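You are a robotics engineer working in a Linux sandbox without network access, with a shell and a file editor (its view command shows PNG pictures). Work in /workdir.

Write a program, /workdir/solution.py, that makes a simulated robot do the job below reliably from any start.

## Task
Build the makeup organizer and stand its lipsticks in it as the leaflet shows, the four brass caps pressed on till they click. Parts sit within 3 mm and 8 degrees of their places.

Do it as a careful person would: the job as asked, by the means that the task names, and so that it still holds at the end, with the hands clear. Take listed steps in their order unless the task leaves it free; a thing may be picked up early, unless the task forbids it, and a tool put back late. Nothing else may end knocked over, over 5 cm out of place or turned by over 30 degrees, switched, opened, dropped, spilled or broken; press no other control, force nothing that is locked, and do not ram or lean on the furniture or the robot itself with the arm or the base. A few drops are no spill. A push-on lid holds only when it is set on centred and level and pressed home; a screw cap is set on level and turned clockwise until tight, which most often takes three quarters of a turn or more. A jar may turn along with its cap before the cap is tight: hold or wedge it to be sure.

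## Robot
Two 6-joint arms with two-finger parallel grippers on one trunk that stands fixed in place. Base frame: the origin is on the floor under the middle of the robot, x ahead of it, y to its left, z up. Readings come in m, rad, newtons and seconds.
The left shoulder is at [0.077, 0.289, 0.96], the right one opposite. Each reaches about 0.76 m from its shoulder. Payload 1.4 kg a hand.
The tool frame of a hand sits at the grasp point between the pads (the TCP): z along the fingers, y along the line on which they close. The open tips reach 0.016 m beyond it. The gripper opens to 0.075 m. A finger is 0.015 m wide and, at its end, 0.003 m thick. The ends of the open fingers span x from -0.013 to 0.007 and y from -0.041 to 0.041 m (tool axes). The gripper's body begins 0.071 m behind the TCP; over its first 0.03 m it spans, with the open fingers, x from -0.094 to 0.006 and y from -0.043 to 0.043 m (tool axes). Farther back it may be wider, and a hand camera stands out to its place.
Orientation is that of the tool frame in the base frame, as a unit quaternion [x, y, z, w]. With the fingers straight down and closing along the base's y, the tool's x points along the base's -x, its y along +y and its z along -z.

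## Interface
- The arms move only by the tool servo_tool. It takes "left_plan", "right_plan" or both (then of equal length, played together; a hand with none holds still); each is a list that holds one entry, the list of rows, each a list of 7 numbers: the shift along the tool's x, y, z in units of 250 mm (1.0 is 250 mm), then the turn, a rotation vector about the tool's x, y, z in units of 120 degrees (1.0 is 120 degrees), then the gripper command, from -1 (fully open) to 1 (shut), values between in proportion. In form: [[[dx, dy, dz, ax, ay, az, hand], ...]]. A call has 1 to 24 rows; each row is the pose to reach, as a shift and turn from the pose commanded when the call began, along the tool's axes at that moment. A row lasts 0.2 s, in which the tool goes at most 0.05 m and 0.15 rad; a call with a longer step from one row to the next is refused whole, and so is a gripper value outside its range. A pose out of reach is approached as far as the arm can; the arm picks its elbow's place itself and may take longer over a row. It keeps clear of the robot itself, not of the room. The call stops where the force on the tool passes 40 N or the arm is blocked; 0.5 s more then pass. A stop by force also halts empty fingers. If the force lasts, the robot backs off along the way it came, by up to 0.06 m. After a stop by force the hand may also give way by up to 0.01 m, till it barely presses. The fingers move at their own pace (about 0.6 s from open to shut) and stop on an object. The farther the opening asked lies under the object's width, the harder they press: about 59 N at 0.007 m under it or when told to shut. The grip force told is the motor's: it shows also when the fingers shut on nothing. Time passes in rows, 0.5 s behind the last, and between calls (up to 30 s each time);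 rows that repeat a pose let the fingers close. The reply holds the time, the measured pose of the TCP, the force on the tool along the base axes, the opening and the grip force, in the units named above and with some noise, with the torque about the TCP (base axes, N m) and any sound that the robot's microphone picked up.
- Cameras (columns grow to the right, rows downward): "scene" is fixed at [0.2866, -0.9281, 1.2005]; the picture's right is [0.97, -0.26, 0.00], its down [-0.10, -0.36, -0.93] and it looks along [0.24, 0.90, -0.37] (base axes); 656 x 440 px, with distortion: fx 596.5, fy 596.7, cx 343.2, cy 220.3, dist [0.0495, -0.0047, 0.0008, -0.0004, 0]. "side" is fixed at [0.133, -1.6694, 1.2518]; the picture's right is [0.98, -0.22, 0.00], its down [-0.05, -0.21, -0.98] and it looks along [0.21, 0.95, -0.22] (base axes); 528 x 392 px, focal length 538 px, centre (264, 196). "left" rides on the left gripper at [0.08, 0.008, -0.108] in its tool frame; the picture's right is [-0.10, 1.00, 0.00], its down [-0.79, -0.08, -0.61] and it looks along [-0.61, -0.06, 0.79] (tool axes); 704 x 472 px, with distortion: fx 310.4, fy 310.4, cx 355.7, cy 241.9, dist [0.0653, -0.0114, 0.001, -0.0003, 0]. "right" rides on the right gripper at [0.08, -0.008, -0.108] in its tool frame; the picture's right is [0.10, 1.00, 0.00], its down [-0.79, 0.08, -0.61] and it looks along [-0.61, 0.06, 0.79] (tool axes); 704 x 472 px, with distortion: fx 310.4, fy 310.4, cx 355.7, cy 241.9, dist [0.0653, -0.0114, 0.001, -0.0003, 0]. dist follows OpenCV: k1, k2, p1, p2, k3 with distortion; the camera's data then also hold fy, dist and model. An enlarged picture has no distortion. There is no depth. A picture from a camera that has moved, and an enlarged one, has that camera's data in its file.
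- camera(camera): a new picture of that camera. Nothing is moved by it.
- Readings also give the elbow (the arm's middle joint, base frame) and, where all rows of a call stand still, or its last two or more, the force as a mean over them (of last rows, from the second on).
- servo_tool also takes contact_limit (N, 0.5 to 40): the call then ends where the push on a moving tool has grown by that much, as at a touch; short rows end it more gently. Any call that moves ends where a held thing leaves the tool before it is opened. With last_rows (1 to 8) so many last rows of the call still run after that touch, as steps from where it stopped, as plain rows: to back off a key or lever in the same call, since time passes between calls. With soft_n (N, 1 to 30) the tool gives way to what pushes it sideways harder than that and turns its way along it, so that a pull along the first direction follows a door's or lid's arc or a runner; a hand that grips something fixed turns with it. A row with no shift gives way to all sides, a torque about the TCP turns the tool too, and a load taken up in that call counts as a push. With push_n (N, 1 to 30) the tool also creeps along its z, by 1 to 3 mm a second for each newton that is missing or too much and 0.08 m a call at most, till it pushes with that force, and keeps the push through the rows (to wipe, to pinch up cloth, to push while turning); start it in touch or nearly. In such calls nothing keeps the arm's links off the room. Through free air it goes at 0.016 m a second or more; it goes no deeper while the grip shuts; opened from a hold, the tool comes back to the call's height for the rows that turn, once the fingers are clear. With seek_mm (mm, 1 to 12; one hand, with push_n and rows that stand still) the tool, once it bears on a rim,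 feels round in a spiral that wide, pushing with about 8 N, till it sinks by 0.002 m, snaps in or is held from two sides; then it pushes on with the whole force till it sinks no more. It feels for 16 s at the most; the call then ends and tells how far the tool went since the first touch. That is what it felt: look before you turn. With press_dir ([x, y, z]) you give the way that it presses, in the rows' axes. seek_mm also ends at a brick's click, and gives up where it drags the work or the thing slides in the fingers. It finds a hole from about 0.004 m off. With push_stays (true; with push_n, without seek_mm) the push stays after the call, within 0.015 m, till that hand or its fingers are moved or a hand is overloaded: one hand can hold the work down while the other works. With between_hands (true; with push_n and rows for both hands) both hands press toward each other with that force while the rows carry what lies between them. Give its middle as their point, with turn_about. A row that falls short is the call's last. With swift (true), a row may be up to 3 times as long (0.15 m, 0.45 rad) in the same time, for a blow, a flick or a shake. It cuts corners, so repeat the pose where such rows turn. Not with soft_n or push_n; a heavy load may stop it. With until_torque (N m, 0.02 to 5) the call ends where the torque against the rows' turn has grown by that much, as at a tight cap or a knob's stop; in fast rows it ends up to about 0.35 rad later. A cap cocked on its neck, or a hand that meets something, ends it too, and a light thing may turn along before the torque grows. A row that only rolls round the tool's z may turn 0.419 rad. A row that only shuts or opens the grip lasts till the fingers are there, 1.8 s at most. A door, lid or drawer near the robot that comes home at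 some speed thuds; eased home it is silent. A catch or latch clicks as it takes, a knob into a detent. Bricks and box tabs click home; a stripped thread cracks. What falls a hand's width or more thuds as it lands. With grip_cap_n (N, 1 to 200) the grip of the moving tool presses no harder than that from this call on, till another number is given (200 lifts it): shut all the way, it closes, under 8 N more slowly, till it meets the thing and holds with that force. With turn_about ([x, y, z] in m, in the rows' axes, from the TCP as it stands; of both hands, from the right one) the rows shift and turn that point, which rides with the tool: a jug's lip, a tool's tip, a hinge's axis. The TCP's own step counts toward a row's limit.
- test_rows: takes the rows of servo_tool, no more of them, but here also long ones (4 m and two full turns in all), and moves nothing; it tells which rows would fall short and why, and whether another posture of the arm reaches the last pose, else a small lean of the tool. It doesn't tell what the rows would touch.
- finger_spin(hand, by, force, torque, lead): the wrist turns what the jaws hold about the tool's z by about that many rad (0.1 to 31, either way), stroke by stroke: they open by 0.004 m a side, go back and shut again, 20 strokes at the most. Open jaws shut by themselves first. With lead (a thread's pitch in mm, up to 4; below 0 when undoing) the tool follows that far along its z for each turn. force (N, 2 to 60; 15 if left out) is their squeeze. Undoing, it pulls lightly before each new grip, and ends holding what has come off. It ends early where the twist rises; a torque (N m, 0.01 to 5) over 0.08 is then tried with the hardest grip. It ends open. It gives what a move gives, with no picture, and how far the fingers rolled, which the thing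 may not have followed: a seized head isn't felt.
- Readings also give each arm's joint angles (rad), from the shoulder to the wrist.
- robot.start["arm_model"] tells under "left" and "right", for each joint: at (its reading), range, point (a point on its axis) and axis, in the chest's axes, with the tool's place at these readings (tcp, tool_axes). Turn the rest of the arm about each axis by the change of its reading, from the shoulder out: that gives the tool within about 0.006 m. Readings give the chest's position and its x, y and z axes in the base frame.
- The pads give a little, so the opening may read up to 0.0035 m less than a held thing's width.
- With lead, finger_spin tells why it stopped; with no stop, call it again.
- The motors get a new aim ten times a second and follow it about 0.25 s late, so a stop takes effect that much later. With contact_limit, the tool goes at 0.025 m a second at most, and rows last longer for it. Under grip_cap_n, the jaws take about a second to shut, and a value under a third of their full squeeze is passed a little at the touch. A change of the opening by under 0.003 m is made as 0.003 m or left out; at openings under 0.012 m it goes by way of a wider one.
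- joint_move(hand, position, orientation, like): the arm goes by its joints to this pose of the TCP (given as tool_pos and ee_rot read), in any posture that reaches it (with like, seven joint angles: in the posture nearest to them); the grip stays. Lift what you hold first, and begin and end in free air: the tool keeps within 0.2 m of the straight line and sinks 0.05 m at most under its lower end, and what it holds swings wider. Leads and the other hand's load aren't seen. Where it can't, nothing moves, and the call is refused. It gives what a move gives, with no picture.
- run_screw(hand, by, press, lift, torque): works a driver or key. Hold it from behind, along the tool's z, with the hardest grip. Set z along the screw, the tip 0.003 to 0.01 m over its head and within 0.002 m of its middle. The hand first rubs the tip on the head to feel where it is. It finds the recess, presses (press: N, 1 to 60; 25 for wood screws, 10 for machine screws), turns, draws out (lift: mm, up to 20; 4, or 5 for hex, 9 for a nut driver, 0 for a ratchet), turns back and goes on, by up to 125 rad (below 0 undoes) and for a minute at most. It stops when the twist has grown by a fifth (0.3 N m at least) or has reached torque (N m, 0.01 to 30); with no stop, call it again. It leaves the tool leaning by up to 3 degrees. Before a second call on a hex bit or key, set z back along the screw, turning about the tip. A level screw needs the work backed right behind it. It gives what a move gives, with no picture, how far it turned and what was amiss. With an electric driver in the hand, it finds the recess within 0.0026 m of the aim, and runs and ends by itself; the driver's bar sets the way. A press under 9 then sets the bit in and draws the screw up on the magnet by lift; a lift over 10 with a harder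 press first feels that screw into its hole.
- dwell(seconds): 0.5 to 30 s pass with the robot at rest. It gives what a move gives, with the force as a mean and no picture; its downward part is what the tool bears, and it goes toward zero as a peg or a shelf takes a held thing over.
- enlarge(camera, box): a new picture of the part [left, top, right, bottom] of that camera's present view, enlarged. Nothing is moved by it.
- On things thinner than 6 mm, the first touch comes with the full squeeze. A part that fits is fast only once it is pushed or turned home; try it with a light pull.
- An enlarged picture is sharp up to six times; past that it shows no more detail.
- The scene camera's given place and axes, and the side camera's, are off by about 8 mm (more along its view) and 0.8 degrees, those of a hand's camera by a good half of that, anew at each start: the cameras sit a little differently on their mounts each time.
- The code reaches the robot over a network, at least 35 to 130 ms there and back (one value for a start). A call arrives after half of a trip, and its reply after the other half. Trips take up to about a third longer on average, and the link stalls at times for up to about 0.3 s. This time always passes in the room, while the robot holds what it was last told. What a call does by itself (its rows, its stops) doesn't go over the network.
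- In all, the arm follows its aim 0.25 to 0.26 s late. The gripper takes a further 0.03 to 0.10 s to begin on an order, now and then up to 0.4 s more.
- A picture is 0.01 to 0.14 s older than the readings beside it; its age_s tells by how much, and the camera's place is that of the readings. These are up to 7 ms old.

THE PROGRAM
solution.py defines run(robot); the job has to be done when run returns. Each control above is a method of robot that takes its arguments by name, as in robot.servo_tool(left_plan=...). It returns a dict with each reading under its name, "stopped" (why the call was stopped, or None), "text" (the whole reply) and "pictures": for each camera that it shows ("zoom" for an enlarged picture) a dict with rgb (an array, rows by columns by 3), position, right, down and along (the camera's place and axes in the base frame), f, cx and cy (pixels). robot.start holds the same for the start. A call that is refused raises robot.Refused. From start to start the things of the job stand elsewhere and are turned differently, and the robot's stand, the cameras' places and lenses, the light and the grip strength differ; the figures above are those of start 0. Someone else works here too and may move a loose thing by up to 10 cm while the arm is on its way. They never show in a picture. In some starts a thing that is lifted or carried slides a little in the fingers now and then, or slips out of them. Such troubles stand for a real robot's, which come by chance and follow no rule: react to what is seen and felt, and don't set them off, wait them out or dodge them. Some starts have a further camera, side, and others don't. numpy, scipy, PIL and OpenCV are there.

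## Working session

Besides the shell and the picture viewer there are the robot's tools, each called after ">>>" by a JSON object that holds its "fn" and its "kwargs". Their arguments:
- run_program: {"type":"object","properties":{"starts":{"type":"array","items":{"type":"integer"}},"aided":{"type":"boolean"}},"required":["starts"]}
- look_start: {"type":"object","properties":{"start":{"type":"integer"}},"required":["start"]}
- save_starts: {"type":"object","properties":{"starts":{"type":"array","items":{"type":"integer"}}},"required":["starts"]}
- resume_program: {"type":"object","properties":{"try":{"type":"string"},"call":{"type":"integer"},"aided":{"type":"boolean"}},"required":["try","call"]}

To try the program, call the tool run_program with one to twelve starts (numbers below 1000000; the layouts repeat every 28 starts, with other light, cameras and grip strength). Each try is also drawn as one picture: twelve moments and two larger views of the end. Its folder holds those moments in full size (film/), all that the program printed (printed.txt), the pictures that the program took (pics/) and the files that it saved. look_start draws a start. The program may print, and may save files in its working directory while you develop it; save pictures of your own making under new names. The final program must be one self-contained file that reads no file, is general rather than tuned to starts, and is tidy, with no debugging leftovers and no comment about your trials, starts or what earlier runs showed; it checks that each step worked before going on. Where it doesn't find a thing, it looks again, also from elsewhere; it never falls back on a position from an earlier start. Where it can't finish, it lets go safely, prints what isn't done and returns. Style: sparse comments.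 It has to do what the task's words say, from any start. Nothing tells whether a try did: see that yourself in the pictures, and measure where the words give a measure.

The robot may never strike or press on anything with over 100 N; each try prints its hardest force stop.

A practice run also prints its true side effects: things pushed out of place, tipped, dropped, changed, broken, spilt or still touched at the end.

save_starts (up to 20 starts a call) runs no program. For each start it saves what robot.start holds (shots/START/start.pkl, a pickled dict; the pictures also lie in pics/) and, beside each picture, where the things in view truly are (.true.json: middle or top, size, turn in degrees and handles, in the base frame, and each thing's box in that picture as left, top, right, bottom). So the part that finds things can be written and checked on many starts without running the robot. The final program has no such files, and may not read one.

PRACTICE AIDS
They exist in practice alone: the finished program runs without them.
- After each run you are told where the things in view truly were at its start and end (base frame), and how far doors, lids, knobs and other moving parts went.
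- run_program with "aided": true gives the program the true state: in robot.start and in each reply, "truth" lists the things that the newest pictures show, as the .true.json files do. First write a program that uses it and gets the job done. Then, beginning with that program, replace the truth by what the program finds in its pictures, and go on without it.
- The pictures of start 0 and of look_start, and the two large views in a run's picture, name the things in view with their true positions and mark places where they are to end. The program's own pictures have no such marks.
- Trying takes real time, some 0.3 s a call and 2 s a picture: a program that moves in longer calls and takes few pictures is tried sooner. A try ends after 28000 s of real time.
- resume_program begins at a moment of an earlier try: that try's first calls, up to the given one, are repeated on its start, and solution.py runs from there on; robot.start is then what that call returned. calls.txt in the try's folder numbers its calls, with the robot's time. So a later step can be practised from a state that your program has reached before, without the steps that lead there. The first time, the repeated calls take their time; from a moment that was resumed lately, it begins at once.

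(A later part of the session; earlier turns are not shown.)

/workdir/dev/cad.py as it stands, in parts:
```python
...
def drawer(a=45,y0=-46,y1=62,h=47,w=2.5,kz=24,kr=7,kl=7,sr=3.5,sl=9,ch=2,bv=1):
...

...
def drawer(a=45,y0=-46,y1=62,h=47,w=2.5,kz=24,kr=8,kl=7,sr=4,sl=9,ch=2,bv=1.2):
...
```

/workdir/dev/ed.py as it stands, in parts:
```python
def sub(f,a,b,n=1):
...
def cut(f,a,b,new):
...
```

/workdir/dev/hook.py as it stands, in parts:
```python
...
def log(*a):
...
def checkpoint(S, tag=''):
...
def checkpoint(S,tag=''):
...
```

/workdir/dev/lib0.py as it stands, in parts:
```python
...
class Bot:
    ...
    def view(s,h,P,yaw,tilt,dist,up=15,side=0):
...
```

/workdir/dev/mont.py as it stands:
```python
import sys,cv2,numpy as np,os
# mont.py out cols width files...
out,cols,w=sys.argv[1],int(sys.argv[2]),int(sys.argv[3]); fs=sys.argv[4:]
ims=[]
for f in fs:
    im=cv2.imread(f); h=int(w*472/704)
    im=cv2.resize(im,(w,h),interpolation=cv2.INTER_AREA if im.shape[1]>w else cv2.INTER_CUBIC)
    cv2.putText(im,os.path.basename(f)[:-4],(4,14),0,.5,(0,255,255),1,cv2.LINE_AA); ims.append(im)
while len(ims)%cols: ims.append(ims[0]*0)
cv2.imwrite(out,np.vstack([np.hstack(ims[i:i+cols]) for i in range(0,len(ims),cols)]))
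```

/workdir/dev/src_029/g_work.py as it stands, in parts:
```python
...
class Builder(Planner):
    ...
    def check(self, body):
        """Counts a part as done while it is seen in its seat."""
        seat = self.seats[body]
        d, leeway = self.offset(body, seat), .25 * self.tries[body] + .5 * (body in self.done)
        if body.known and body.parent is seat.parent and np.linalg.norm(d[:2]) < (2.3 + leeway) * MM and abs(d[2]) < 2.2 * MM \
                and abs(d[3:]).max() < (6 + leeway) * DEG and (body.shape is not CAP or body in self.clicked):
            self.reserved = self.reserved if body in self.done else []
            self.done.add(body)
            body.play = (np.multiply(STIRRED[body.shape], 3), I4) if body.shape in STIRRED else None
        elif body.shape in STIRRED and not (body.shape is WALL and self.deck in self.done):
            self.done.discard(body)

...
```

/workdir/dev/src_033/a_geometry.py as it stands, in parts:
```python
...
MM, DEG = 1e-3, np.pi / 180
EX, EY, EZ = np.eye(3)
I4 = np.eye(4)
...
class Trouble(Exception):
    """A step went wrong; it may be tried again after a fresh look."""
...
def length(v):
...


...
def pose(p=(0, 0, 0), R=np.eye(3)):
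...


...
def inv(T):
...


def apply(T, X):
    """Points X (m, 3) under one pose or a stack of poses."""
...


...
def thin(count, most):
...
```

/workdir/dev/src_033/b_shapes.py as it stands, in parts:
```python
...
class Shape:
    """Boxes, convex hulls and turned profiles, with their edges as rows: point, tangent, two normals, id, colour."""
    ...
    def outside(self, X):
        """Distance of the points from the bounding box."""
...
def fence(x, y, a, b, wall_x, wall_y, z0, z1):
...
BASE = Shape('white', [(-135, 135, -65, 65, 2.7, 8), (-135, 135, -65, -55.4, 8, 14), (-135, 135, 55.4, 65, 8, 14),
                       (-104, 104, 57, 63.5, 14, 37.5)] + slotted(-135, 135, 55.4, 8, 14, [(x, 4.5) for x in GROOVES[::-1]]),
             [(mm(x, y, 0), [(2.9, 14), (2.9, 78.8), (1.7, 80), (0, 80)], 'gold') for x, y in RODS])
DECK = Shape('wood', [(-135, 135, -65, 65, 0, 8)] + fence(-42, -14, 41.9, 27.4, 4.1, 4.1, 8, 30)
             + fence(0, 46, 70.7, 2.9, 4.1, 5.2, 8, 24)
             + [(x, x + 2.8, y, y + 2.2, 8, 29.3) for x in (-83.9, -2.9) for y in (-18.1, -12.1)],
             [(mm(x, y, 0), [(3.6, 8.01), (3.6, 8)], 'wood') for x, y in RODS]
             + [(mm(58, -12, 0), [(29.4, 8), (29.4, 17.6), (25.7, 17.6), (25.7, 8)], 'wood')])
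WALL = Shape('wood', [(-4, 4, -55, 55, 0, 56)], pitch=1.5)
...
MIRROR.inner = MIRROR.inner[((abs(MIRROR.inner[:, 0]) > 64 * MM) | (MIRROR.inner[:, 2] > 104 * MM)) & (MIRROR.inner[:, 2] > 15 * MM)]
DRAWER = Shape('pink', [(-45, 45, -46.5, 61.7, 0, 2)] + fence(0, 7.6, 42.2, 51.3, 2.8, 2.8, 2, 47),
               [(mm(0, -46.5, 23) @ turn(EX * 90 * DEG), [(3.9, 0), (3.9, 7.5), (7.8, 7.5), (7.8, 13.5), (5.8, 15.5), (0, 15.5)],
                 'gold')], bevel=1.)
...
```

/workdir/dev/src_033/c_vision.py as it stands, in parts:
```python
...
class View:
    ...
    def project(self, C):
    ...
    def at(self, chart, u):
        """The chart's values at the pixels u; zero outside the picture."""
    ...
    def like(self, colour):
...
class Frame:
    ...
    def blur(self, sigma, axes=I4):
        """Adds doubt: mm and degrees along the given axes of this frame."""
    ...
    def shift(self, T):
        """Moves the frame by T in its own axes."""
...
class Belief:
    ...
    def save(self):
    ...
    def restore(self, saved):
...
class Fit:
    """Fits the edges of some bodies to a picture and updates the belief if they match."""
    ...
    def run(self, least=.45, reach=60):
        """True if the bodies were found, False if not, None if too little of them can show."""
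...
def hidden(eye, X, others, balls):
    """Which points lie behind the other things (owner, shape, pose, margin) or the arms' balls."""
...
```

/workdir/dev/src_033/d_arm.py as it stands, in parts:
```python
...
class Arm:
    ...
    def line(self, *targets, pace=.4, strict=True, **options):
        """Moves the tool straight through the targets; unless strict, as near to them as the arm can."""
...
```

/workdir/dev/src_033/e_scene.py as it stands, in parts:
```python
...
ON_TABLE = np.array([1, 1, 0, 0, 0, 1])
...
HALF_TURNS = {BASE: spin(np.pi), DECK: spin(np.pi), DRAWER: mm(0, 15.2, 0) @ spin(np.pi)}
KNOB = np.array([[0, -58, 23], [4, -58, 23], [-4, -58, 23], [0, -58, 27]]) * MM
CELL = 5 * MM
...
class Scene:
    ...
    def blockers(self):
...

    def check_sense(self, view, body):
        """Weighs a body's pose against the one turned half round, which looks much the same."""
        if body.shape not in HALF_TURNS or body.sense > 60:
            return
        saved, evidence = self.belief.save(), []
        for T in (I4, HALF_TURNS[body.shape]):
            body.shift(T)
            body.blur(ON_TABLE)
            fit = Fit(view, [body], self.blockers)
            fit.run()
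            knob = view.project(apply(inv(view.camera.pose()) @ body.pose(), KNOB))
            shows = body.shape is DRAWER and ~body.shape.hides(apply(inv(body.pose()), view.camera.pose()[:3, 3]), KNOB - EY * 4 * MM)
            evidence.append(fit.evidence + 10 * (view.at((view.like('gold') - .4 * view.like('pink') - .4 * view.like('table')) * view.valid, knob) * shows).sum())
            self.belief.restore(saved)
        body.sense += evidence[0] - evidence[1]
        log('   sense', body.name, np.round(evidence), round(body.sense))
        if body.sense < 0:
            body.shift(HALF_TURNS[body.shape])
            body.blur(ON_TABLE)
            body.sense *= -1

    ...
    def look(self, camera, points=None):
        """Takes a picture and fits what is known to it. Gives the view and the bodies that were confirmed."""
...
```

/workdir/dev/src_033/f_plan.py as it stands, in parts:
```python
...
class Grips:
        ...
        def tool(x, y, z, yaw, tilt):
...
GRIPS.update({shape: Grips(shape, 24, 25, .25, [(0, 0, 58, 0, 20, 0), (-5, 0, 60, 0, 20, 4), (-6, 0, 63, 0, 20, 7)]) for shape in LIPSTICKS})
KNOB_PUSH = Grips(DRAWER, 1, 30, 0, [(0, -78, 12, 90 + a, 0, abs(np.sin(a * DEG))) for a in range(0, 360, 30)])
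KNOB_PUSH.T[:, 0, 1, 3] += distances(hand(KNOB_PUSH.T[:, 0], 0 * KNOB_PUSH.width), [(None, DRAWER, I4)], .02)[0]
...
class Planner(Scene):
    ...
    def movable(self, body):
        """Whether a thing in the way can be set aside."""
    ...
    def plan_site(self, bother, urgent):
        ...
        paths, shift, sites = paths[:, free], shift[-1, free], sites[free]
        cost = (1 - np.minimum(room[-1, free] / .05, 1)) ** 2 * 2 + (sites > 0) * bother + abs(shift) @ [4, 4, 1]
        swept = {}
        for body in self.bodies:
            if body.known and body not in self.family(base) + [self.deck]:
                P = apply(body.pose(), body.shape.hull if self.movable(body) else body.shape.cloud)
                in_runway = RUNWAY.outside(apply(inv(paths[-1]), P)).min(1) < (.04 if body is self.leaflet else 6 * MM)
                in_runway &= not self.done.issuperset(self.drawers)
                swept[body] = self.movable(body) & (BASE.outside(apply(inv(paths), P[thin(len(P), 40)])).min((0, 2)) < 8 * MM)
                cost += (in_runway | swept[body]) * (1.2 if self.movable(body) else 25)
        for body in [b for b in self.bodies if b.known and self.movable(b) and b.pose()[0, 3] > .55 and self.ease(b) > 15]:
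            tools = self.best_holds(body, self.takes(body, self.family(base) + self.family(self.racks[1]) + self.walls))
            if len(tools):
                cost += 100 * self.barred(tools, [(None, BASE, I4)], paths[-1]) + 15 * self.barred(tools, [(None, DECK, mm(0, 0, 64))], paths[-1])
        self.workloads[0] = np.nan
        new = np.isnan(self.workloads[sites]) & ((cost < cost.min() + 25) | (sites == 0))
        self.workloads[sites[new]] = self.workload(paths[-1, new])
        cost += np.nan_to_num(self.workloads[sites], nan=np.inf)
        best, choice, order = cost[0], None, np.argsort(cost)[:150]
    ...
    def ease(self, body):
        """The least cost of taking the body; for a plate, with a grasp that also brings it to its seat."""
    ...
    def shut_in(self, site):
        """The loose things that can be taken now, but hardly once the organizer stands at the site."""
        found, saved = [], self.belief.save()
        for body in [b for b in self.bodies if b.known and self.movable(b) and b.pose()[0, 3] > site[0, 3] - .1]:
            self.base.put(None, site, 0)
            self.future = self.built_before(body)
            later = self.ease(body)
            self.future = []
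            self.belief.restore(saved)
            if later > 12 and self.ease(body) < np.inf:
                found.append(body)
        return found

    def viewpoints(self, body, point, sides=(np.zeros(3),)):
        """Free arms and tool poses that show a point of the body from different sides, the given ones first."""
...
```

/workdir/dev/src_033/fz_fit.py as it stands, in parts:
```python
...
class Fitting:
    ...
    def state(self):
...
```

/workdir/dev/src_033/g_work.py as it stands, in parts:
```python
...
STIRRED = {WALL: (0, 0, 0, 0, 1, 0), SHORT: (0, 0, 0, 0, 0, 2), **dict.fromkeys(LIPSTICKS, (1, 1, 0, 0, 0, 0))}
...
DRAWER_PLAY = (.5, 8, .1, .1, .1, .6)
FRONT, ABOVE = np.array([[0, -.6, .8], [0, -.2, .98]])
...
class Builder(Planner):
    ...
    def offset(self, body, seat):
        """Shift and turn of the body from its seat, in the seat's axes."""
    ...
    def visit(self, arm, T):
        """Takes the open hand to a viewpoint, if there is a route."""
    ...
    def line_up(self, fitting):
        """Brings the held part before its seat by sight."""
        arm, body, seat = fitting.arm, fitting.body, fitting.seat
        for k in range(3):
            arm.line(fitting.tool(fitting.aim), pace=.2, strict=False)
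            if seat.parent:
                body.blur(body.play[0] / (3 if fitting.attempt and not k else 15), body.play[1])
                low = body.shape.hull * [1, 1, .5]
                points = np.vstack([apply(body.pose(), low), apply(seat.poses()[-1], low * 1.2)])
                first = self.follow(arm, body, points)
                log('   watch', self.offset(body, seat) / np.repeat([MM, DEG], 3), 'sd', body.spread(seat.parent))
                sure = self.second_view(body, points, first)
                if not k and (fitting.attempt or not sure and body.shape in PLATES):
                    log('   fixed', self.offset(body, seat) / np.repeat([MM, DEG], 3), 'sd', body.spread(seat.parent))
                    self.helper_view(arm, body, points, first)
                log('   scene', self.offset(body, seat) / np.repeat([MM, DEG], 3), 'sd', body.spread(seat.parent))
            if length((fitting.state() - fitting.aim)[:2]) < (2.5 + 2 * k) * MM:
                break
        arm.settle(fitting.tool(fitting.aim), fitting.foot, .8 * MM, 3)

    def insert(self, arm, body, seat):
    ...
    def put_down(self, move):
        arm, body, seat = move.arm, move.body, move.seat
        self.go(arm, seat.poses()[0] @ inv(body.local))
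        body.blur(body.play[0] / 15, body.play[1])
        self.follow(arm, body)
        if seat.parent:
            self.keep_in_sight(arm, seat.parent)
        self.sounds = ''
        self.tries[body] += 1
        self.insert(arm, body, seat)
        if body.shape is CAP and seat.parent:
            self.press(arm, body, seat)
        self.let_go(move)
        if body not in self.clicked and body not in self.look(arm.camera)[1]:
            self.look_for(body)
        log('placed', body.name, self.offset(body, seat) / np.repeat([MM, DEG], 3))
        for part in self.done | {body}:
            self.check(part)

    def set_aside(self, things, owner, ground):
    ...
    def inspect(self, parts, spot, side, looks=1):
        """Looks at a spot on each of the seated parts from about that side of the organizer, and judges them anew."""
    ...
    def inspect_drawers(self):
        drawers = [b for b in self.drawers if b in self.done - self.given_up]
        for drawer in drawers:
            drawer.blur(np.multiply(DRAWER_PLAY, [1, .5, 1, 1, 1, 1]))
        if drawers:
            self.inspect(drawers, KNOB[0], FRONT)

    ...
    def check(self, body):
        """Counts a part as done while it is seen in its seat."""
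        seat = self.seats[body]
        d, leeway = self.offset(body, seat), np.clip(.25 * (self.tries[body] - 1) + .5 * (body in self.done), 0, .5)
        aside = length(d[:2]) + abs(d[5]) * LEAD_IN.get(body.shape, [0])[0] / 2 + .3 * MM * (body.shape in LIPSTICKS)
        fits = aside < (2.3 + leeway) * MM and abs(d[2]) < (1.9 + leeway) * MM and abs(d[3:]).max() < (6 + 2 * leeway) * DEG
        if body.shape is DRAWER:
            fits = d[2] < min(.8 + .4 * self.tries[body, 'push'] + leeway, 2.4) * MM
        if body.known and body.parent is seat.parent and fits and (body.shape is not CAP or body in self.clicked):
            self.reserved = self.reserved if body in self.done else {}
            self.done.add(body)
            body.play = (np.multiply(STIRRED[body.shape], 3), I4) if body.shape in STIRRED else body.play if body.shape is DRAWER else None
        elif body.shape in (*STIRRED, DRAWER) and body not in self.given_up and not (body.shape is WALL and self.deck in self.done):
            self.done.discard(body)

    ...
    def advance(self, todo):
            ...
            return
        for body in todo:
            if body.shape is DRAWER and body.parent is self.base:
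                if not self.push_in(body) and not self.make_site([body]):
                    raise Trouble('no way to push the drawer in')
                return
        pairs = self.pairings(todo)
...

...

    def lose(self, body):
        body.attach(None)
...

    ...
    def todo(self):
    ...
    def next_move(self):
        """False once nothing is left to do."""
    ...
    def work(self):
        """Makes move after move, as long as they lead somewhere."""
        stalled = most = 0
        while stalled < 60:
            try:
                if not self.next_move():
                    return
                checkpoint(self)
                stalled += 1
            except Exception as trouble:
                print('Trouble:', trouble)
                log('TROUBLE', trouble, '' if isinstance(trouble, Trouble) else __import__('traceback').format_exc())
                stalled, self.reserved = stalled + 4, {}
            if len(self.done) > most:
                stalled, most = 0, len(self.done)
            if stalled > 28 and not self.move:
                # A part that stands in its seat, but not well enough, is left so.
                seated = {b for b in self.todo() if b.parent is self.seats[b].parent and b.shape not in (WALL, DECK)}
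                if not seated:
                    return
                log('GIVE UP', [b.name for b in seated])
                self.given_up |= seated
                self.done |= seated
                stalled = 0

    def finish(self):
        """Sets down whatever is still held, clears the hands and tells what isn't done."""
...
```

```bash
cd /workdir; cat dev/ck.py; cat dev/hook.py; cat dev/entry_full.py; cat dev/dryall.sh; sed -n 20,109p dev/src/a_geometry.py | grep -A4 "^def \(level\|heading\|tool_pose\|lifted\)"
```

```text
# offline access to checkpoints
exec(open('/workdir/dev/sim.py').read().split("if __name__")[0])
import glob,os
exec(open('/workdir/dev/hook.py').read().split('_look = Scene.look')[0].replace('def log(','def _unused(').replace('globals()','ns'))
class Recorder: pass
def opened(path):
    S=restore(path,None)
    class R: start=pickle.load(open('/workdir/shots/0/start.pkl','rb')); Refused=KeyError
    F=Builder(R); S.robot=R
    for k,v in F.__dict__.items(): S.__dict__.setdefault(k,v)
    for a,b in zip(S.arms+S.bodies,F.arms+F.bodies):
        for k,v in b.__dict__.items(): a.__dict__.setdefault(k,v)
    return S,F
def surveyed(s):
    run=[r for r in glob.glob(f'/workdir/runs/02[123]_start{s}')][0]
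    S,F=opened(min(glob.glob(run+'/ck*.pkl'),key=lambda p:int(p.split('ck')[-1][:-4])))
    m=dict(zip(F.bodies,S.bodies)); S.seats={m[b]:x for b,x in F.seats.items()}
    for x in S.seats.values(): x.parent=m[x.parent]
    return S
def draw(S,name,extra=()):
    im=np.full((900,560,3),255,np.uint8); px=lambda P:np.c_[(P[:,0]-.1)*640,(.7-P[:,1])*640].astype(np.int32)
    m=S.table_mask(); [cv2.circle(im,tuple(map(int,u)),2,(235,225,215),-1) for u in px(GRID[m])]
    for b in S.bodies:
        if b.known:
            H=cv2.convexHull(px(apply(b.pose(),b.shape.hull))); cv2.polylines(im,[H],True,(0,0,200) if b.shape is CAP else (0,0,0),1)
            if b.parent is None: cv2.putText(im,b.name[:6],tuple(map(int,H[:,0].mean(0))),0,.4,(200,0,0))
    for P in extra: cv2.polylines(im,[cv2.convexHull(px(P))],True,(0,160,0),1)
    cv2.imwrite(name,im)
exec('def reseat'+open('/workdir/dev/hook.py').read().split('def reseat')[1].split('def which')[0])
# ---- development harness (not part of the final program)
import os as _os, pickle as _pickle, time as _time, zlib as _zlib
np.set_printoptions(precision=2, suppress=True, linewidth=220)
class Recorder:
    def __init__(s, robot):
        s.robot, s.start, s.Refused, s.n = robot, robot.start, robot.Refused, 0
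        s.file = open('tape.pkl', 'wb'); s.keep('start', {}, robot.start)
    def keep(s, name, kw, r):
        if isinstance(r, dict):
            r = dict(r); r['pictures'] = {c: {**p, 'rgb': cv2.imencode('.png', p['rgb'], [cv2.IMWRITE_PNG_COMPRESSION, 1])[1]} for c, p in r['pictures'].items()}
        _pickle.dump((name, kw, r), s.file); s.file.flush()
    def __getattr__(s, name):
        def call(**kw):
            try: r = getattr(s.robot, name)(**kw)
            except s.Refused as e: s.keep(name, kw, str(e)); log('REFUSED', name, e); raise
            s.n += 1; s.keep(name, kw, r)
            if 'truth' in r: s.truth = r['truth']
            if r.get('stopped') or r.get('heard') not in (None,'','snap'): log('EVENT',s.n,r.get('time_s'),r.get('stopped'),'|',r.get('heard'))
            return r
        return call
_log = []
def log(*a):
    if not _log: _log.append(open('log.txt', 'w'))
    print(*a, file=_log[0], flush=True)
class _Pk(_pickle.Pickler):
    def persistent_id(s, o):
        if isinstance(o, Recorder): return 'robot'
        if isinstance(o, type) and globals().get(o.__name__) is o: return ('g', o.__name__)
        if isinstance(o, Shape): return ('l', LIPSTICKS.index(o)) if o in LIPSTICKS else ('g', [k for k, v in globals().items() if v is o][0])
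        if isinstance(o, View): return ('v', o.f, tuple(o.c), o.w, o.h)
def checkpoint(S, tag=''):
    name = f'ck{S.robot.n + 1}.pkl'; _Pk(open(name, 'wb')).dump(S); log('CHECKPOINT', S.robot.n, tag, 'cpu %.0f' % _time.process_time(), 'rss', __import__('resource').getrusage(0).ru_maxrss//1024)
def restore(path, robot):
    class U(_pickle.Unpickler):
        def persistent_load(s, p):
            if p == 'robot': return robot
            if p[0] == 'v':
                v = View.__new__(View); v.f, v.c, v.w, v.h = p[1], np.array(p[2]), p[3], p[4]; return v
            return globals()[p[1]] if p[0] == 'g' else LIPSTICKS[p[1]]
    return U(open(path, 'rb')).load()
_look = Scene.look; _shots = [0]
def _look2(S, camera, points=None):
    view, seen = _look(S, camera, points); _shots[0] += 1
    if isinstance(S.robot, Recorder):
        im = view.image.astype(np.uint8)[..., ::-1].copy(); known = [b for b in S.bodies if b.known]
        f = Fit(view, [b for b in known if b in seen or b.parent is not None or b.shape.radius > .1], S.blockers)
        if f.bodies: f.sample()
        if f.count:
            f.linearise(); o, w = view.match(f.u, f.normal, f.rim, f.colours, 1.2 * max(1, view.f * MM / np.median(f.depth) / 5))
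            for u, k in zip(f.u, w): cv2.circle(im, tuple(np.rint(u * 8).astype(int)), 6, (0, 255, 0) if k > .4 else (0, 0, 255), -1, cv2.LINE_AA, 3)
        cv2.imwrite('o%03d.jpg' % S.robot.n, im); log('  picture', S.robot.n)
    return view, seen
Scene.look = _look2
_digest = Scene.digest
def _digest2(S, view):
    if type(S.robot) is not Recorder: return _digest(S, view)
    import io; buf = io.BytesIO(); g, S.glimpses = S.glimpses, []; _Pk(buf).dump(S); S.glimpses = g
    at = _log[0].tell() if _log else 0; seen = _digest(S, view)
    text = open('log.txt').read()[at:] if _log else ''
    if any(w in text for w in ('refit', 'missed', 'faint')) or any(a.held and a.held not in seen for a in S.arms) or S.move and S.move.body not in seen:
        open('snap%d.pkl' % S.robot.n, 'wb').write(buf.getvalue())
    return seen
Scene.digest = _digest2
def load(path,robot):
    S=restore('/workdir/runs/'+path,robot); robot.n=int(path.split('ck')[1][:-4])-1
    class R: start=tape0(path.split('/')[0])
    F=Builder(R)
    for k,v in F.__dict__.items(): S.__dict__.setdefault(k,v)
    for a,b in zip(S.arms,F.arms):
        for k,v in b.__dict__.items(): a.__dict__.setdefault(k,v)
    return S,F
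def tape0(run):
    r=_pickle.load(open('/workdir/shots/0/start.pkl','rb')); return r
def reseat(S,F):
    m=dict(zip(F.bodies,S.bodies)); new=list(F.seats.values())
    for s in new: s.parent=m[s.parent]
    S.seats={b:min(new,key=lambda n:abs(n.T-s.T).max()) for b,s in S.seats.items()}
    S.steps=[[m[b] for b in st] for st in F.steps]; S.drags=S.drags if isinstance(S.drags,Counter) else Counter({S.base:S.drags}); S.jobs=[]; S.workloads[:]=np.nan
def which(robot,paths):
    q=np.r_[robot.start['left_tool_pos'],robot.start['right_tool_pos']]
    def far(p):
        S=restore('/workdir/runs/'+p,robot); return abs(np.concatenate([a.chain(a.reading,a.nominal)[6][:3,3] for a in S.arms])-q).max()
    S,F=load(min(paths,key=far),robot); reseat(S,F); return S
def perturb(size):
    init=Fitting.__init__
    def new(s,arm,body,seat,attempt):
        init(s,arm,body,seat,attempt)
        if seat.parent and body.shape not in LIPSTICKS:
            d=RANDOM.choice([-1,1],3)*RANDOM.uniform(.5,1,3)*size*MM*[1,1,.7/s.lever]; s.aim[[0,1,5]]+=d; log('   perturbed',d/[MM,MM,DEG])
    Fitting.__init__=new
class Cap(BaseException): pass
_checkpoint=checkpoint; _limits={}
def checkpoint(S,tag=''):
    _checkpoint(S,tag)
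    if not S.move and (_time.time()>_limits['time'] or S.robot.n>_limits['calls'] or _limits['until'](S)): raise Cap
def loop(S,minutes=85,calls=1600,until=lambda S:False):
    _limits.update(time=_time.time()+60*minutes,calls=S.robot.n+calls,until=until)
    try: S.work()
    except Cap: log('CAPPED'); print('CAPPED')
    S.finish()
    for b,s in S.seats.items(): log('END',b.name,b in S.done-S.given_up,S.offset(b,s)/np.repeat([MM,DEG],3) if b.parent is s.parent else '')
    log('END rack',twist(inv(S.rack_home@RACK_MIDDLE)@S.racks[1].pose()@RACK_MIDDLE)[[0,1,5]]/[MM,MM,DEG])
def run(robot):
    cv2.setNumThreads(1); robot=Recorder(robot); S=Builder(robot); loop(S,85,1500)
# dryall.sh "starts a" "starts b" flags
export OMP_NUM_THREADS=1 OPENBLAS_NUM_THREADS=1; cd /workdir
python dev/dry.py $1 $3 > /tmp/o1 2>&1 & python dev/dry.py $2 $3 > /tmp/o2 2>&1; wait
def heading(T):
    return np.arctan2(T[..., 1, 0], T[..., 0, 0])


def level(T):
    return pose(T[..., :3, 3]) @ spin(heading(T))


def lifted(T, height):
    return pose(np.multiply.outer(height, EZ)) @ T


def wrap(angle):
```

```bash
cd /workdir; for r in runs/033_*; do echo $r $(grep -h "sense drawer\|took drawer\|sense deck\|took deck" $r/printed.txt | sed 's/.*sense \(d[a-z]*\) \[ *\([-0-9.]*\) *\([-0-9.]*\) *\] \([-0-9]*\)/\1:\2,\3=\4/; s/.*took \(d[a-z]*\).*/TOOK-\1/; s/drawer/w/; s/deck/D/; s/\.//g' | head -40 | tr '\n' ' '); done
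```

```text
runs/033_start150
runs/033_start151
runs/033_start153
runs/033_start154
runs/033_start155
runs/033_start156
runs/033_start157
runs/033_start158
runs/033_start159
runs/033_start160
runs/033_start161
runs/033_start163
```

```bash
cd /workdir; for r in runs/033_*; do echo $r $(grep -h "sense drawer\|took drawer\|sense deck\|took deck" $r/log.txt | sed 's/.*sense \(d[a-z]*\) \[ *\([-0-9.]*\) *\([-0-9.]*\) *\] \([-0-9]*\)/\1:\2,\3=\4/; s/.*took \(d[a-z]*\).*/TOOK-\1/; s/drawer/w/; s/deck/D/; s/\.//g' | head -40 | tr '\n' ' '); done; cat dev/dry.py; grep -n -A8 "^def tool_pose" dev/src/*.py
```

```text
runs/033_start150 w:83,74=9 w:17,26=1 D:365,103=262 w:84,66=19 w:105,61=44 w:75,53=40 w:54,52=46 w:25,26=39 w:48,43=44 w:30,27=49 w:20,6=59 w:25,18=56 w:0,-1=60 w:56,21=91 w:9,0=69 TOOK-D TOOK-w TOOK-w TOOK-w TOOK-w
runs/033_start151 D:57,33=23 D:342,52=313 w:120,97=23 w:168,113=55 w:47,27=42 w:99,62=92 w:45,23=64 TOOK-D TOOK-w TOOK-w TOOK-w
runs/033_start153 D:152,39=113 w:88,90=-2 w:5,5=2 w:191,153=38 w:116,104=14 w:42,37=18 w:104,65=77 w:65,59=24 w:62,62=25 w:35,23=37 w:34,33=38 w:63,54=48 w:53,47=54 w:66,67=53 w:187,171=69 TOOK-w TOOK-D
runs/033_start154 D:193,77=116 w:79,121=-42 w:101,60=41 w:12,12=42 w:135,89=88 w:92,63=70 TOOK-D TOOK-w TOOK-w
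runs/033_start155 w:133,91=42 w:122,114=8 w:20,16=46 D:344,85=259 w:125,89=82 w:130,90=48 w:32,22=58 w:50,46=61 TOOK-D w:138,180=-42 w:72,74=40 w:53,44=49 TOOK-w w:75,76=48 w:73,71=50 w:74,81=42 w:142,101=83 TOOK-w TOOK-w
runs/033_start156 w:83,129=-46 w:70,42=28 D:253,67=187 w:11,16=41 w:103,57=87 w:136,98=66 TOOK-D TOOK-w TOOK-w TOOK-w
runs/033_start157 w:92,65=27 w:93,52=41 D:306,83=223 w:135,99=78 w:113,77=63 TOOK-w TOOK-D TOOK-w TOOK-w
runs/033_start158 D:161,64=97 w:174,123=50 w:150,106=94 w:78,57=21 w:54,35=40 w:7,7=40 TOOK-D TOOK-D w:14,14=40 w:31,28=43 w:130,130=43 w:114,123=35 TOOK-w w:118,113=39 w:104,106=37 w:69,75=31 w:80,72=39 w:69,54=54 w:89,45=99 TOOK-w
runs/033_start159 D:148,91=56 w:153,103=50 w:38,61=-23 D:381,138=300 w:22,21=51 w:58,52=57 w:66,66=24 w:123,88=92 w:133,99=57 w:65,48=74 TOOK-D TOOK-D w:105,138=-33 w:126,122=36 w:56,85=7 TOOK-w w:105,103=9 w:110,111=8 w:91,89=10 w:80,106=-16 w:104,101=19 w:140,139=19 w:140,138=21 w:139,139=21 w:139,138=22 w:140,139=23 w:110,129=5 w:98,108=-6
runs/033_start160 D:181,94=87 w:111,100=11 w:124,83=41 w:35,36=40 w:122,95=38 w:104,77=67 w:22,23=37 w:32,29=40 w:21,21=41 TOOK-w w:25,24=42 w:94,97=39 w:96,99=37 w:53,42=47 TOOK-D TOOK-D w:53,44=57 w:88,62=82 TOOK-w TOOK-w TOOK-w
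runs/033_start161 D:167,82=85 w:133,90=44 w:132,82=50 w:68,72=39 w:159,124=85 w:151,99=92 TOOK-D TOOK-w TOOK-w TOOK-w
runs/033_start163 D:149,39=110 w:49,69=-21 w:45,26=19 w:25,23=23 w:46,46=23 w:59,53=25 w:119,82=61 w:82,42=65 TOOK-w TOOK-D TOOK-w TOOK-w TOOK-D
# dry run of work() on the survey checkpoints: dry.py s... [-v] [-sSEED]
exec(open('/workdir/dev/ck.py').read())
import io,contextlib
ns['checkpoint']=lambda S:None
seed=int(([a[2:] for a in sys.argv if a[:2]=='-s']+[0])[0])
for s in [int(a) for a in sys.argv[1:] if a[0]!='-']:
    S=surveyed(s); S.drags=Counter(); S.jobs=[]; S.workloads[:]=np.nan; S.reserved={}; del LOG[:]; t=time.time()
    RANDOM.bit_generator.state=np.random.default_rng(seed*100+s).bit_generator.state
    for a,b in itertools.combinations(S.caps,2):
        if np.linalg.norm(a.pose()[:3,3]-b.pose()[:3,3])<.011: b.known=False
    if s==12: S.lipsticks[1].put(None,pose([.773,.031,TABLE]),1)
    if seed:
        for a in S.arms:
            for l,ax in zip(a.links[:6],a.axes): l.shift(turn(ax*RANDOM.normal()*.7*DEG))
        for b in S.bodies:
            if b.parent is None: b.shift(mm(*RANDOM.normal(size=2)*1.5,0))
    S.rack_home=S.racks[1].pose()
    for a in S.arms: a.lost=False; play(a,[a.solve(station(a,*HOMES[0]))[0]])
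    unknown=[b for b in S.seats if not b.known]; S.given_up|=set(unknown); S.done|=set(unknown); S.sought=set(unknown)
    if '-d' in sys.argv: draw(S,f'/tmp/d{s}a.png')
    with contextlib.redirect_stdout(io.StringIO()): S.work()
    if '-d' in sys.argv: draw(S,f'/tmp/d{s}b.png',sum(S.reserved.values(),[]))
    L=[l for l in LOG if l.startswith(("plan","site","push ","rack","TROUBLE","nudged"))]
    open(f'/tmp/dry{s}.txt','w').write('\n'.join(L))
    if '-v' in sys.argv: print('\n'.join(l[:150] for l in L))
    B=S.base.pose(); left=[b.name for b in S.seats if b not in S.done]
    worst=max([(float(l.split('cost ')[1].split()[0])+float(l.split('cost ')[1].split()[1]),l[5:14]) for l in L if l.startswith('plan') and l.endswith('seat []')] or [(0,'')])
    print(s,'FAIL '+left[0] if left else 'ok','parks %d drags %d base %.2f %.2f %d rack %.2f/%d worst %.1f %s %.0fs'%(sum('park' in l and l.endswith('[]') for l in L),sum(l.startswith('dragged') for l in LOG),*B[:2,3],heading(B)/DEG,S.astray(S.racks[1].pose()),S.tries[S.racks[1]],*worst,time.time()-t),dict(Counter(l[8:120] for l in L if l.startswith('TROUBLE'))) or '','unknown %d'%len(unknown) if unknown else '',flush=True)
    S.robot=None; _Pk(open(f'/tmp/fail{s}.pkl','wb')).dump(S)
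dev/src/d_arm.py:16:def tool_pose(p, yaw, tilt):
dev/src/d_arm.py-17-    """Fingers down, then tilted toward the direction yaw (degrees)."""
dev/src/d_arm.py-18-    return pose(p) @ spin(np.multiply(yaw, DEG)) @ turn(np.multiply.outer(tilt, -EY * DEG)) @ FINGERS_DOWN
dev/src/d_arm.py-19-
dev/src/d_arm.py-20-
dev/src/d_arm.py-21-def between(A, B, shares):
dev/src/d_arm.py-22-    d = twist(inv(A) @ B)
dev/src/d_arm.py-23-    return A @ pose(np.outer(shares, d[:3])) @ turn(np.outer(shares, d[3:]))
dev/src/d_arm.py-24-
```

```bash
cd /workdir; ls dev; grep -n -A4 "sense drawer \[ *\(105\. 138\|56\. *85\|80\. 106\|126\. 122\)" runs/033_start159/log.txt | cut -c1-200; grep -n -B6 "sense drawer \[ *105\. 138" runs/033_start159/log.txt | cut -c1-200
```

```text
arm.py
build.sh
cad.py
cadfit.py
calib1.py
calib2.py
calib3.py
calib4.py
ck.py
core.py
drawers.py
dry.py
dryall.sh
dyn.py
ed.py
entry_full.py
err.py
fake.py
final.py
hook.py
ins.sh
jumps.py
kin.py
l.sh
lag.py
lib0.py
lip.py
lipprof.py
lipprof2.py
lipprof3.py
lipprof4.py
mont.py
moves.py
pic.py
rel.py
replay.py
sim.py
src
src_021
src_029
src_032
src_033
src_bak1
stat.py
truth.py
v0.py
464:   sense drawer [105. 138.] -33
465-CHECKPOINT 371  cpu 93 rss 249
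466-plan drawer left row 99 tilt 10 skew 0 0 cost 0.3 0.4 0.7 seat []
467-  look left base 0.79/173 deck 0.68/47 drawer 0.51/361 cap 0.69/13
468:   sense drawer [126. 122.] 36
469-  picture 373
470-  look left base 0.80/143 deck 0.58/19 drawer 0.47/355
471-   faint drawer
472:   sense drawer [56. 85.] 7
473-  picture 375
474-took drawer miss 3.0 gap 2.3 60.0
475-   in hand [-1.14  0.03 -2.77 -0.04 -0.23  0.  ]
476-  look left base 0.73/117 deck 0.74/32 drawer 0.70/313
--
488:   sense drawer [ 80. 106.] -16
489-  picture 392
490-   cross side True
491-   scene [ -3.34  -1.09 115.61  -0.17 179.79  -0.8 ] sd [1.01 1.   0.06 0.07 0.06 1.  ]
492-  look left base 0.78/139 deck 0.44/148 drawer 0.66/302 wall 0.78/30 cap 0.41/83
458-  look left base 0.72/168 deck 0.79/222 wall rac 0.58/9 mirror r 0.56/49 wall 0.90/1 short di 0.50/14 short di 0.57/5 long div 0.57/40 mirror 0.45/15 cap 0.75/18 cap 0.59/27
459-  picture 371
460-   guess drawer 0.92 [0.54 0.26] 112 True 0.72 319 108
461-   guess drawer 0.86 [0.53 0.25] -111 False 0.17 343 -62
462-   guess drawer 0.85 [0.53 0.25] -59 True 0.66 353 100
463-   guess drawer 0.83 [0.54 0.25] 72 False 0.21 329 -51
464:   sense drawer [105. 138.] -33
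```

```bash
cd /workdir; cat dev/replay.py; python dev/mont.py /tmp/m.jpg 2 700 runs/033_start159/o371.jpg runs/033_start159/o373.jpg runs/033_start159/o375.jpg runs/033_start159/o392.jpg; sed -n 476,500p runs/033_start159/log.txt | cut -c1-160
```

```text
# replay(run, ck, upto): state after checkpoint ck, fed with the tape; the program's calls are matched loosely
import sys,pickle,os
os.makedirs('/tmp/rp',exist_ok=True); os.chdir('/tmp/rp')
import glob
src=''.join(open(f).read() for f in sorted(glob.glob('/workdir/dev/src/*.py')))+open('/workdir/dev/hook.py').read()
exec(compile(src,'all','exec'))
def log(*a):
    if VERB[0]: print(*[str(x)[:230] for x in a])
VERB=[True]
class Halt(Exception): pass
def read_tape(run):
    f=open(f'/workdir/runs/{run}/tape.pkl','rb')
    while True:
        try: yield pickle.load(f)
        except EOFError: return
def decode(r):
    r=dict(r); r['pictures']={c:{**p,'rgb':cv2.imdecode(p['rgb'],1)} for c,p in r['pictures'].items()}; return r
class Player(Recorder):
    Refused=type('R',(Exception,),{})
    def __init__(s,run,n,upto):
        last=int(open(f'/workdir/runs/{run}/calls.txt').read().split('\n')[-1].split()[0] or 0) if False else int(open(f'/workdir/runs/{run}/calls.txt').read().strip().split('\n')[-1].split()[0])
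        T=[t for t in read_tape(run) if not isinstance(t[2],str)]
        s.start=decode(T[0][2]); s.T=T[1:]; s.off=last-len(s.T); s.n,s.upto,s.last=n,upto,None
    def __getattr__(s,name):
        def call(**kw):
            pic=name in('camera','enlarge')
            while True:
                nm,k,r=s.T[s.n-s.off]
                if (nm in('camera','enlarge'))==pic: break
                if not pic: return s.last
                s.n+=1; s.last=r
                for a in s.S.arms: a.read(r)
            s.n+=1
            if pic and k['camera']!=kw['camera']: print('MISMATCH',s.n,k,kw); s.n-=1; raise Halt()
            if not pic: s.last=r
            return decode(r)
        return call
def replay(run,ck,upto,ckrun=None):
    R=Player(run,ck-1,upto); S,F=load(f'{ckrun or run}/ck{ck}.pkl',R); R.S=S; S.move=None
    sh=Scene.shoot
    def shoot(S,c,p=None):
        v=sh(S,c,p)
        if R.n>=upto: S.view=v; raise Halt()
        return v
    Scene.shoot=shoot
    try:
        while True:
            try: S.next_move()
            except Trouble as t: log('TROUBLE',t)
    except Halt: pass
    Scene.shoot=sh
    return S,S.view
def show(S,view,bodies,name='/tmp/m.png',k=2):
    im=cv2.resize(view.image.astype(np.uint8)[...,::-1],None,fx=k,fy=k,interpolation=cv2.INTER_CUBIC); f=Fit(view,bodies,S.blockers); f.sample(); f.linearise()
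    o,w=view.match(f.u,f.normal,f.rim,f.colours,1.2*max(1,view.f*MM/np.median(f.depth)/5))
    for u,x in zip(f.u,w): cv2.circle(im,tuple(np.rint(((u+.5)*k-.5)*8).astype(int)),8,(0,255,0) if x>.4 else (0,0,255),-1,cv2.LINE_AA,3)
    if name: cv2.imwrite(name,im)
    return im
  look left base 0.73/117 deck 0.74/32 drawer 0.70/313
   sense drawer [105. 103.] 9
  picture 386
   in hand [ 0.02 -0.29 -3.34 -0.12 -0.57 -0.12]
  look left base 0.68/71 deck 0.83/119 drawer 0.66/318 wall rac 0.88/93 mirror r 0.83/37 wall 0.77/25 wall 0.67/6 short di 0.77/38 short di 0.88/10 long div 0.9
   sense drawer [110. 111.] 8
  picture 389
  look left base 0.58/81 deck 0.82/168 drawer 0.60/340 wall rac 0.89/71 mirror r 0.85/33 wall 0.68/40 wall 0.63/10 short di 0.48/13 long div 0.97/29 cap 0.60/54
   sense drawer [91. 89.] 10
  picture 391
   watch [ -2.3   -1.97 130.08  -0.12   0.06   0.07] sd [0.17 0.14 0.15 0.12 0.08 0.1 ]
  look side base 0.83/329 deck 0.83/540 drawer 0.53/281 wall 0.56/21 cap 0.76/47 cap 0.81/49
   sense drawer [ 80. 106.] -16
  picture 392
   cross side True
   scene [ -3.34  -1.09 115.61  -0.17 179.79  -0.8 ] sd [1.01 1.   0.06 0.07 0.06 1.  ]
  look left base 0.78/139 deck 0.44/148 drawer 0.66/302 wall 0.78/30 cap 0.41/83
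   faint deck
   sense drawer [104. 101.] 19
  picture 405
   watch [-20.37   5.7  139.84  -3.72 -20.78  -0.97] sd [0.19 0.16 0.23 0.15 0.09 0.12]
  look scene base 0.22/131 deck 0.15/163 drawer 0.23/384 wall 0.05/2 wall 0.05/7 cap 0.17/46 cap 0.12/44
  picture 406
  look side base 0.20/322 deck 0.19/538 drawer 0.30/183 wall 0.22/6 cap 0.18/48 cap 0.02/52
  picture 407
```

View /tmp/m.jpg

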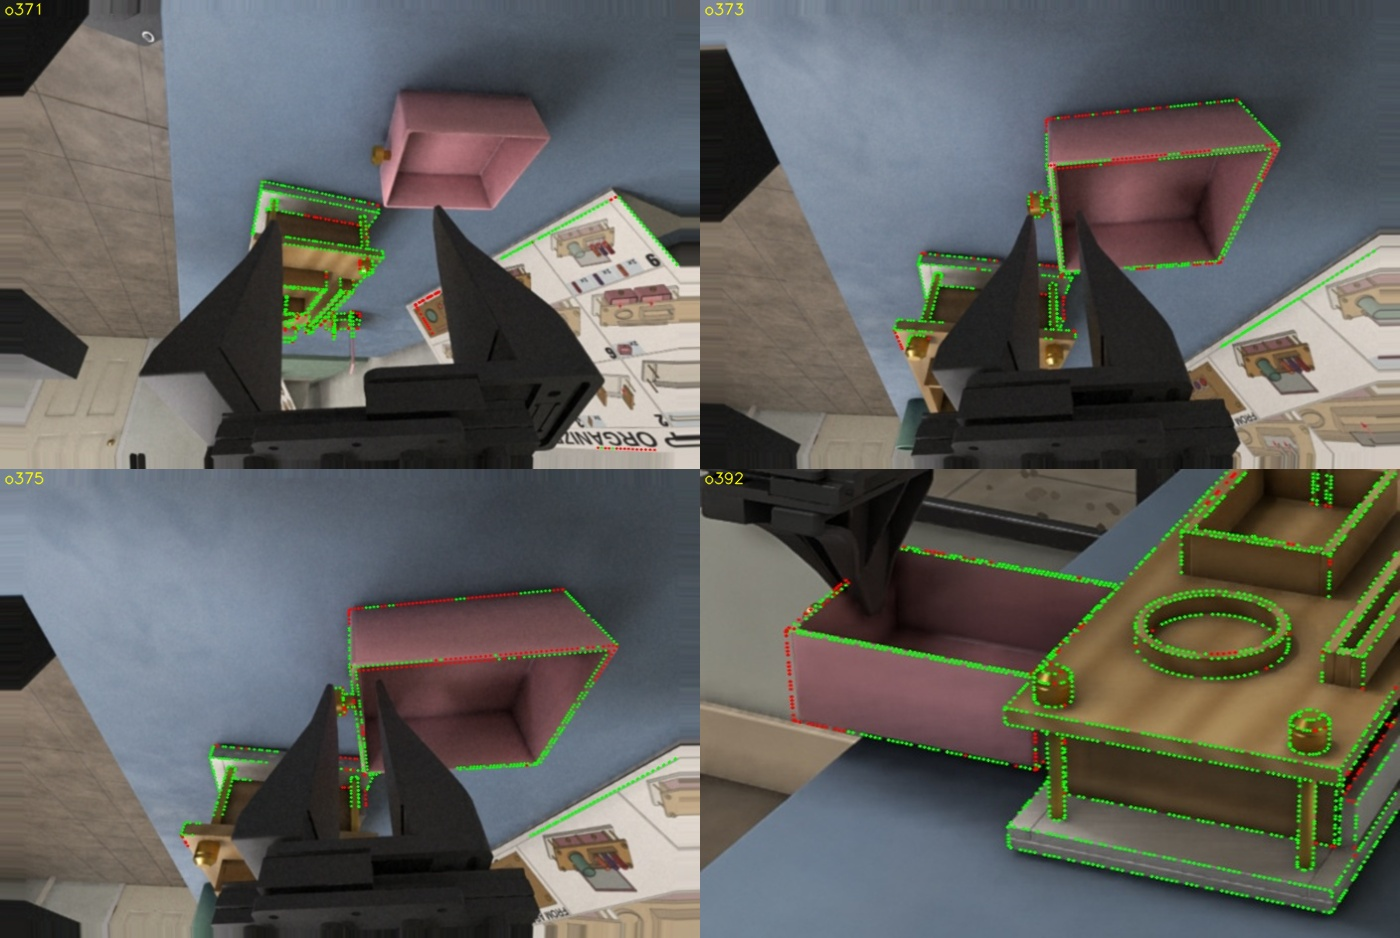

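```bash
cd /workdir; cat > /tmp/e.py <<'EOF'
import sys; sys.path.insert(0,'dev')
from ed import *
# B
sub('b_',"""DRAWER = Shape('pink', [(-45, 45, -46.5, 61.7, 0, 2)] + fence(0, 7.6, 42.2, 51.3, 2.8, 2.8, 2, 47),
               [(mm""","""DRAWER_BLOCK = Shape('pink', [(-45, 45, -46.5, 61.7, 0, 47)])
DRAWER = Shape('pink', [(-45, 45, -46.5, 61.7, 0, 2)] + fence(0, 7.6, 42.2, 51.3, 2.8, 2.8, 2, 47),
               [(mm""")
cut('e_',"    def check_sense(self, view, body):","        body.sense += evidence[0]",'''    def knob_evidence(self, view, drawer):
        X, eye, (others, balls) = apply(drawer.pose(), KNOB), view.camera.pose()[:3, 3], self.blockers()
        X = X[~hidden(eye, X, [o for o in others if o[0] is not drawer] + [(drawer, DRAWER_BLOCK, drawer.pose(), MM)], balls)]
        chart = (view.like('gold') - .5 * view.like('pink') - .5 * view.like('table')) * view.valid
        return 8 * view.at(chart, view.project(apply(inv(view.camera.pose()), X))).sum()

    def check_sense(self, view, body):
        """Weighs a loose body's pose against the one turned half round, which looks much the same."""
        if body.shape not in HALF_TURNS or body.parent or body.sense > 60:
            return
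        saved, evidence = self.belief.save(), []
        for T in (I4, HALF_TURNS[body.shape]):
            body.shift(T)
            if body.shape is DRAWER:
                evidence.append(self.knob_evidence(view, body) * (1 if view.camera.parent else .3))
            else:
                body.blur(ON_TABLE)
                fit = Fit(view, [body], self.blockers)
                fit.run()
                evidence.append(fit.evidence)
            self.belief.restore(saved)
''')
sub('e_',"[0, -58, 27]]) * MM","[0, -58, 27], [0, -58, 19]]) * MM")
sub('g_',"""        for body in todo:
            if body.shape is DRAWER and body.parent is self.base:""","""        for body in todo:
            if body.shape in HALF_TURNS and body.parent is None and body.sense < 25 and not self.tries[body, 'ends']:
                return self.tell_ends(body)
            if body.shape is DRAWER and body.parent is self.base:""")
sub('g_',"""    def lose(self, body):""","""    def tell_ends(self, body):
        \"\"\"Looks at the body from above till it is plain which end is its front.\"\"\"
        self.tries[body, 'ends'] += 1
        for arm, T in itertools.islice(self.viewpoints(body, apply(body.pose(), body.shape.centre), [EZ]), 3):
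            if body.sense < 40 and self.visit(arm, T):
                self.look(arm.camera)

    def lose(self, body):""")
sub('g_',"""        for k in range(3):
            arm.line(fitting.tool(fitting.aim), pace=.2, strict=False)""","""        for k in range(3):
            miss = fitting.state() - fitting.aim
            if length(miss[:2]) > .045 or length(miss[3:]) > 25 * DEG:
                raise Trouble(f'the {body.name} is not before its place')
            arm.line(fitting.tool(fitting.aim), pace=.2, strict=False)""")
# A
sub('f_',"""                swept[body] = self.movable(body) & (BASE.outside(apply(inv(paths), P[thin(len(P), 40)])).min((0, 2)) < 8 * MM)
                cost += (in_runway | swept[body]) * (1.2 if self.movable(body) else 25)
""","""                gaps = BASE.outside(apply(inv(paths), P[thin(len(P), 40)])).min(2)
                met = self.movable(body) & (sites > 0) & ((gaps.min(0) < min(.012, gaps[0, 0] - MM)) | (gaps[-1] < .025))
                free = self.movable(body) and (gaps[0, 0] > .05 or self.ease(body) < np.inf)
                swept[body] = met & free
                cost += (in_runway | met) * (1.2 if free else 25)
""")
sub('f_',"""        for body in [b for b in self.bodies if b.known and self.movable(b) and b.pose()[0, 3] > site[0, 3] - .1]:
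""","""        for body in [b for b in self.bodies if b.known and self.movable(b)]:
            if body.pose()[0, 3] < site[0, 3] - .1 and BASE.outside(apply(inv(site), body.pose()[:3, 3])) > .07:
                continue
""")
# D
sub('f_',"[(0, -78, 12, 90 + a,","[(0, -78, 7, 90 + a,")
sub('g_',"""        for drawer in drawers:
            drawer.blur(np.multiply(DRAWER_PLAY, [1, .5, 1, 1, 1, 1]))
""","""        for drawer in drawers:
            drawer.blur(np.multiply(DRAWER_PLAY, [1, .5, 1, 1, 1, 1]))
            drawer.play = DRAWER_PLAY, I4
""")
sub('g_',"if body.shape in STIRRED else body.play if body.shape is DRAWER else None","if body.shape in STIRRED else None")
# E
sub('g_',"""        for part in self.done | {body}:
            self.check(part)
""","""        for part in self.done - set(self.drawers) | {body}:
            self.check(part)
        if body.parent is self.seats[body].parent and body not in self.done and body.shape is not DRAWER:
            body.shift(pose(EZ * max(-self.offset(body, seat)[2], 0)))
            body.blur(2)
            self.inspect([body], body.shape.centre, ABOVE)
""")
cut('g_',"        stalled = most = 0\n","    def finish(self):",'''        stalled = most = 0
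        while stalled < 120:
            try:
                if not self.next_move():
                    return
                checkpoint(self)
                stalled += 1
            except Exception as trouble:
                print('Trouble:', trouble)
                log('TROUBLE', trouble, '' if isinstance(trouble, Trouble) else __import__('traceback').format_exc())
                stalled, self.reserved = stalled + 4, {}
            if len(self.done) > most:
                stalled, most = 0, len(self.done)
            if stalled > 28 and not self.move:
                # A part that stands in its seat, but not well enough, is left so; in the end, so is one that nothing rests on.
                left = {b for b in self.todo() if b.shape not in (WALL, DECK) and (b.parent is self.seats[b].parent or stalled > 80)}
                if left:
                    log('GIVE UP', [b.name for b in left])
                    self.given_up |= left
                    self.done |= left
                    stalled = 0

''')
EOF
python /tmp/e.py; sed -n 1,60p dev/ed.py; grep -n "LOOSE =\|class Body" -A10 dev/src/*.py | head -50
```

```text
def sub(f,a,b,n=1):
    p=[x for x in __import__('glob').glob('/workdir/dev/src/*.py') if x.split('/')[-1].startswith(f)][0]
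    s=open(p).read(); assert a in s,(f,a); open(p,'w').write(s.replace(a,b) if n==0 else s.replace(a,b,n))
def cut(f,a,b,new):
    p=[x for x in __import__('glob').glob('/workdir/dev/src/*.py') if x.split('/')[-1].startswith(f)][0]
    s=open(p).read(); i=s.index(a); j=s.index(b,i+1) if b else len(s); open(p,'w').write(s[:i]+new+s[j:])
dev/src/d_arm.py:13:LOOSE = (8, 8, 0, 0, 0, 8), I4
dev/src/d_arm.py-14-
dev/src/d_arm.py-15-
dev/src/d_arm.py-16-def tool_pose(p, yaw, tilt):
dev/src/d_arm.py-17-    """Fingers down, then tilted toward the direction yaw (degrees)."""
dev/src/d_arm.py-18-    return pose(p) @ spin(np.multiply(yaw, DEG)) @ turn(np.multiply.outer(tilt, -EY * DEG)) @ FINGERS_DOWN
dev/src/d_arm.py-19-
dev/src/d_arm.py-20-
dev/src/d_arm.py-21-def between(A, B, shares):
dev/src/d_arm.py-22-    d = twist(inv(A) @ B)
dev/src/d_arm.py-23-    return A @ pose(np.outer(shares, d[:3])) @ turn(np.outer(shares, d[3:]))
--
dev/src/d_arm.py:41:class Body(Frame):
dev/src/d_arm.py-42-    def __init__(self, belief, name, shape, parent=None, T=I4):
dev/src/d_arm.py-43-        super().__init__(belief, parent, T)
dev/src/d_arm.py-44-        self.name, self.shape, self.known = name, shape, False
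dev/src/d_arm.py-45-        self.sense, self.credit, self.play = 0, 0, LOOSE
dev/src/d_arm.py-46-
dev/src/d_arm.py-47-
dev/src/d_arm.py-48-class Arm:
dev/src/d_arm.py-49-    """Kinematics with the estimated errors, and moves that allow for the joints' friction and softness."""
dev/src/d_arm.py-50-
dev/src/d_arm.py-51-    def __init__(self, scene, name):
```

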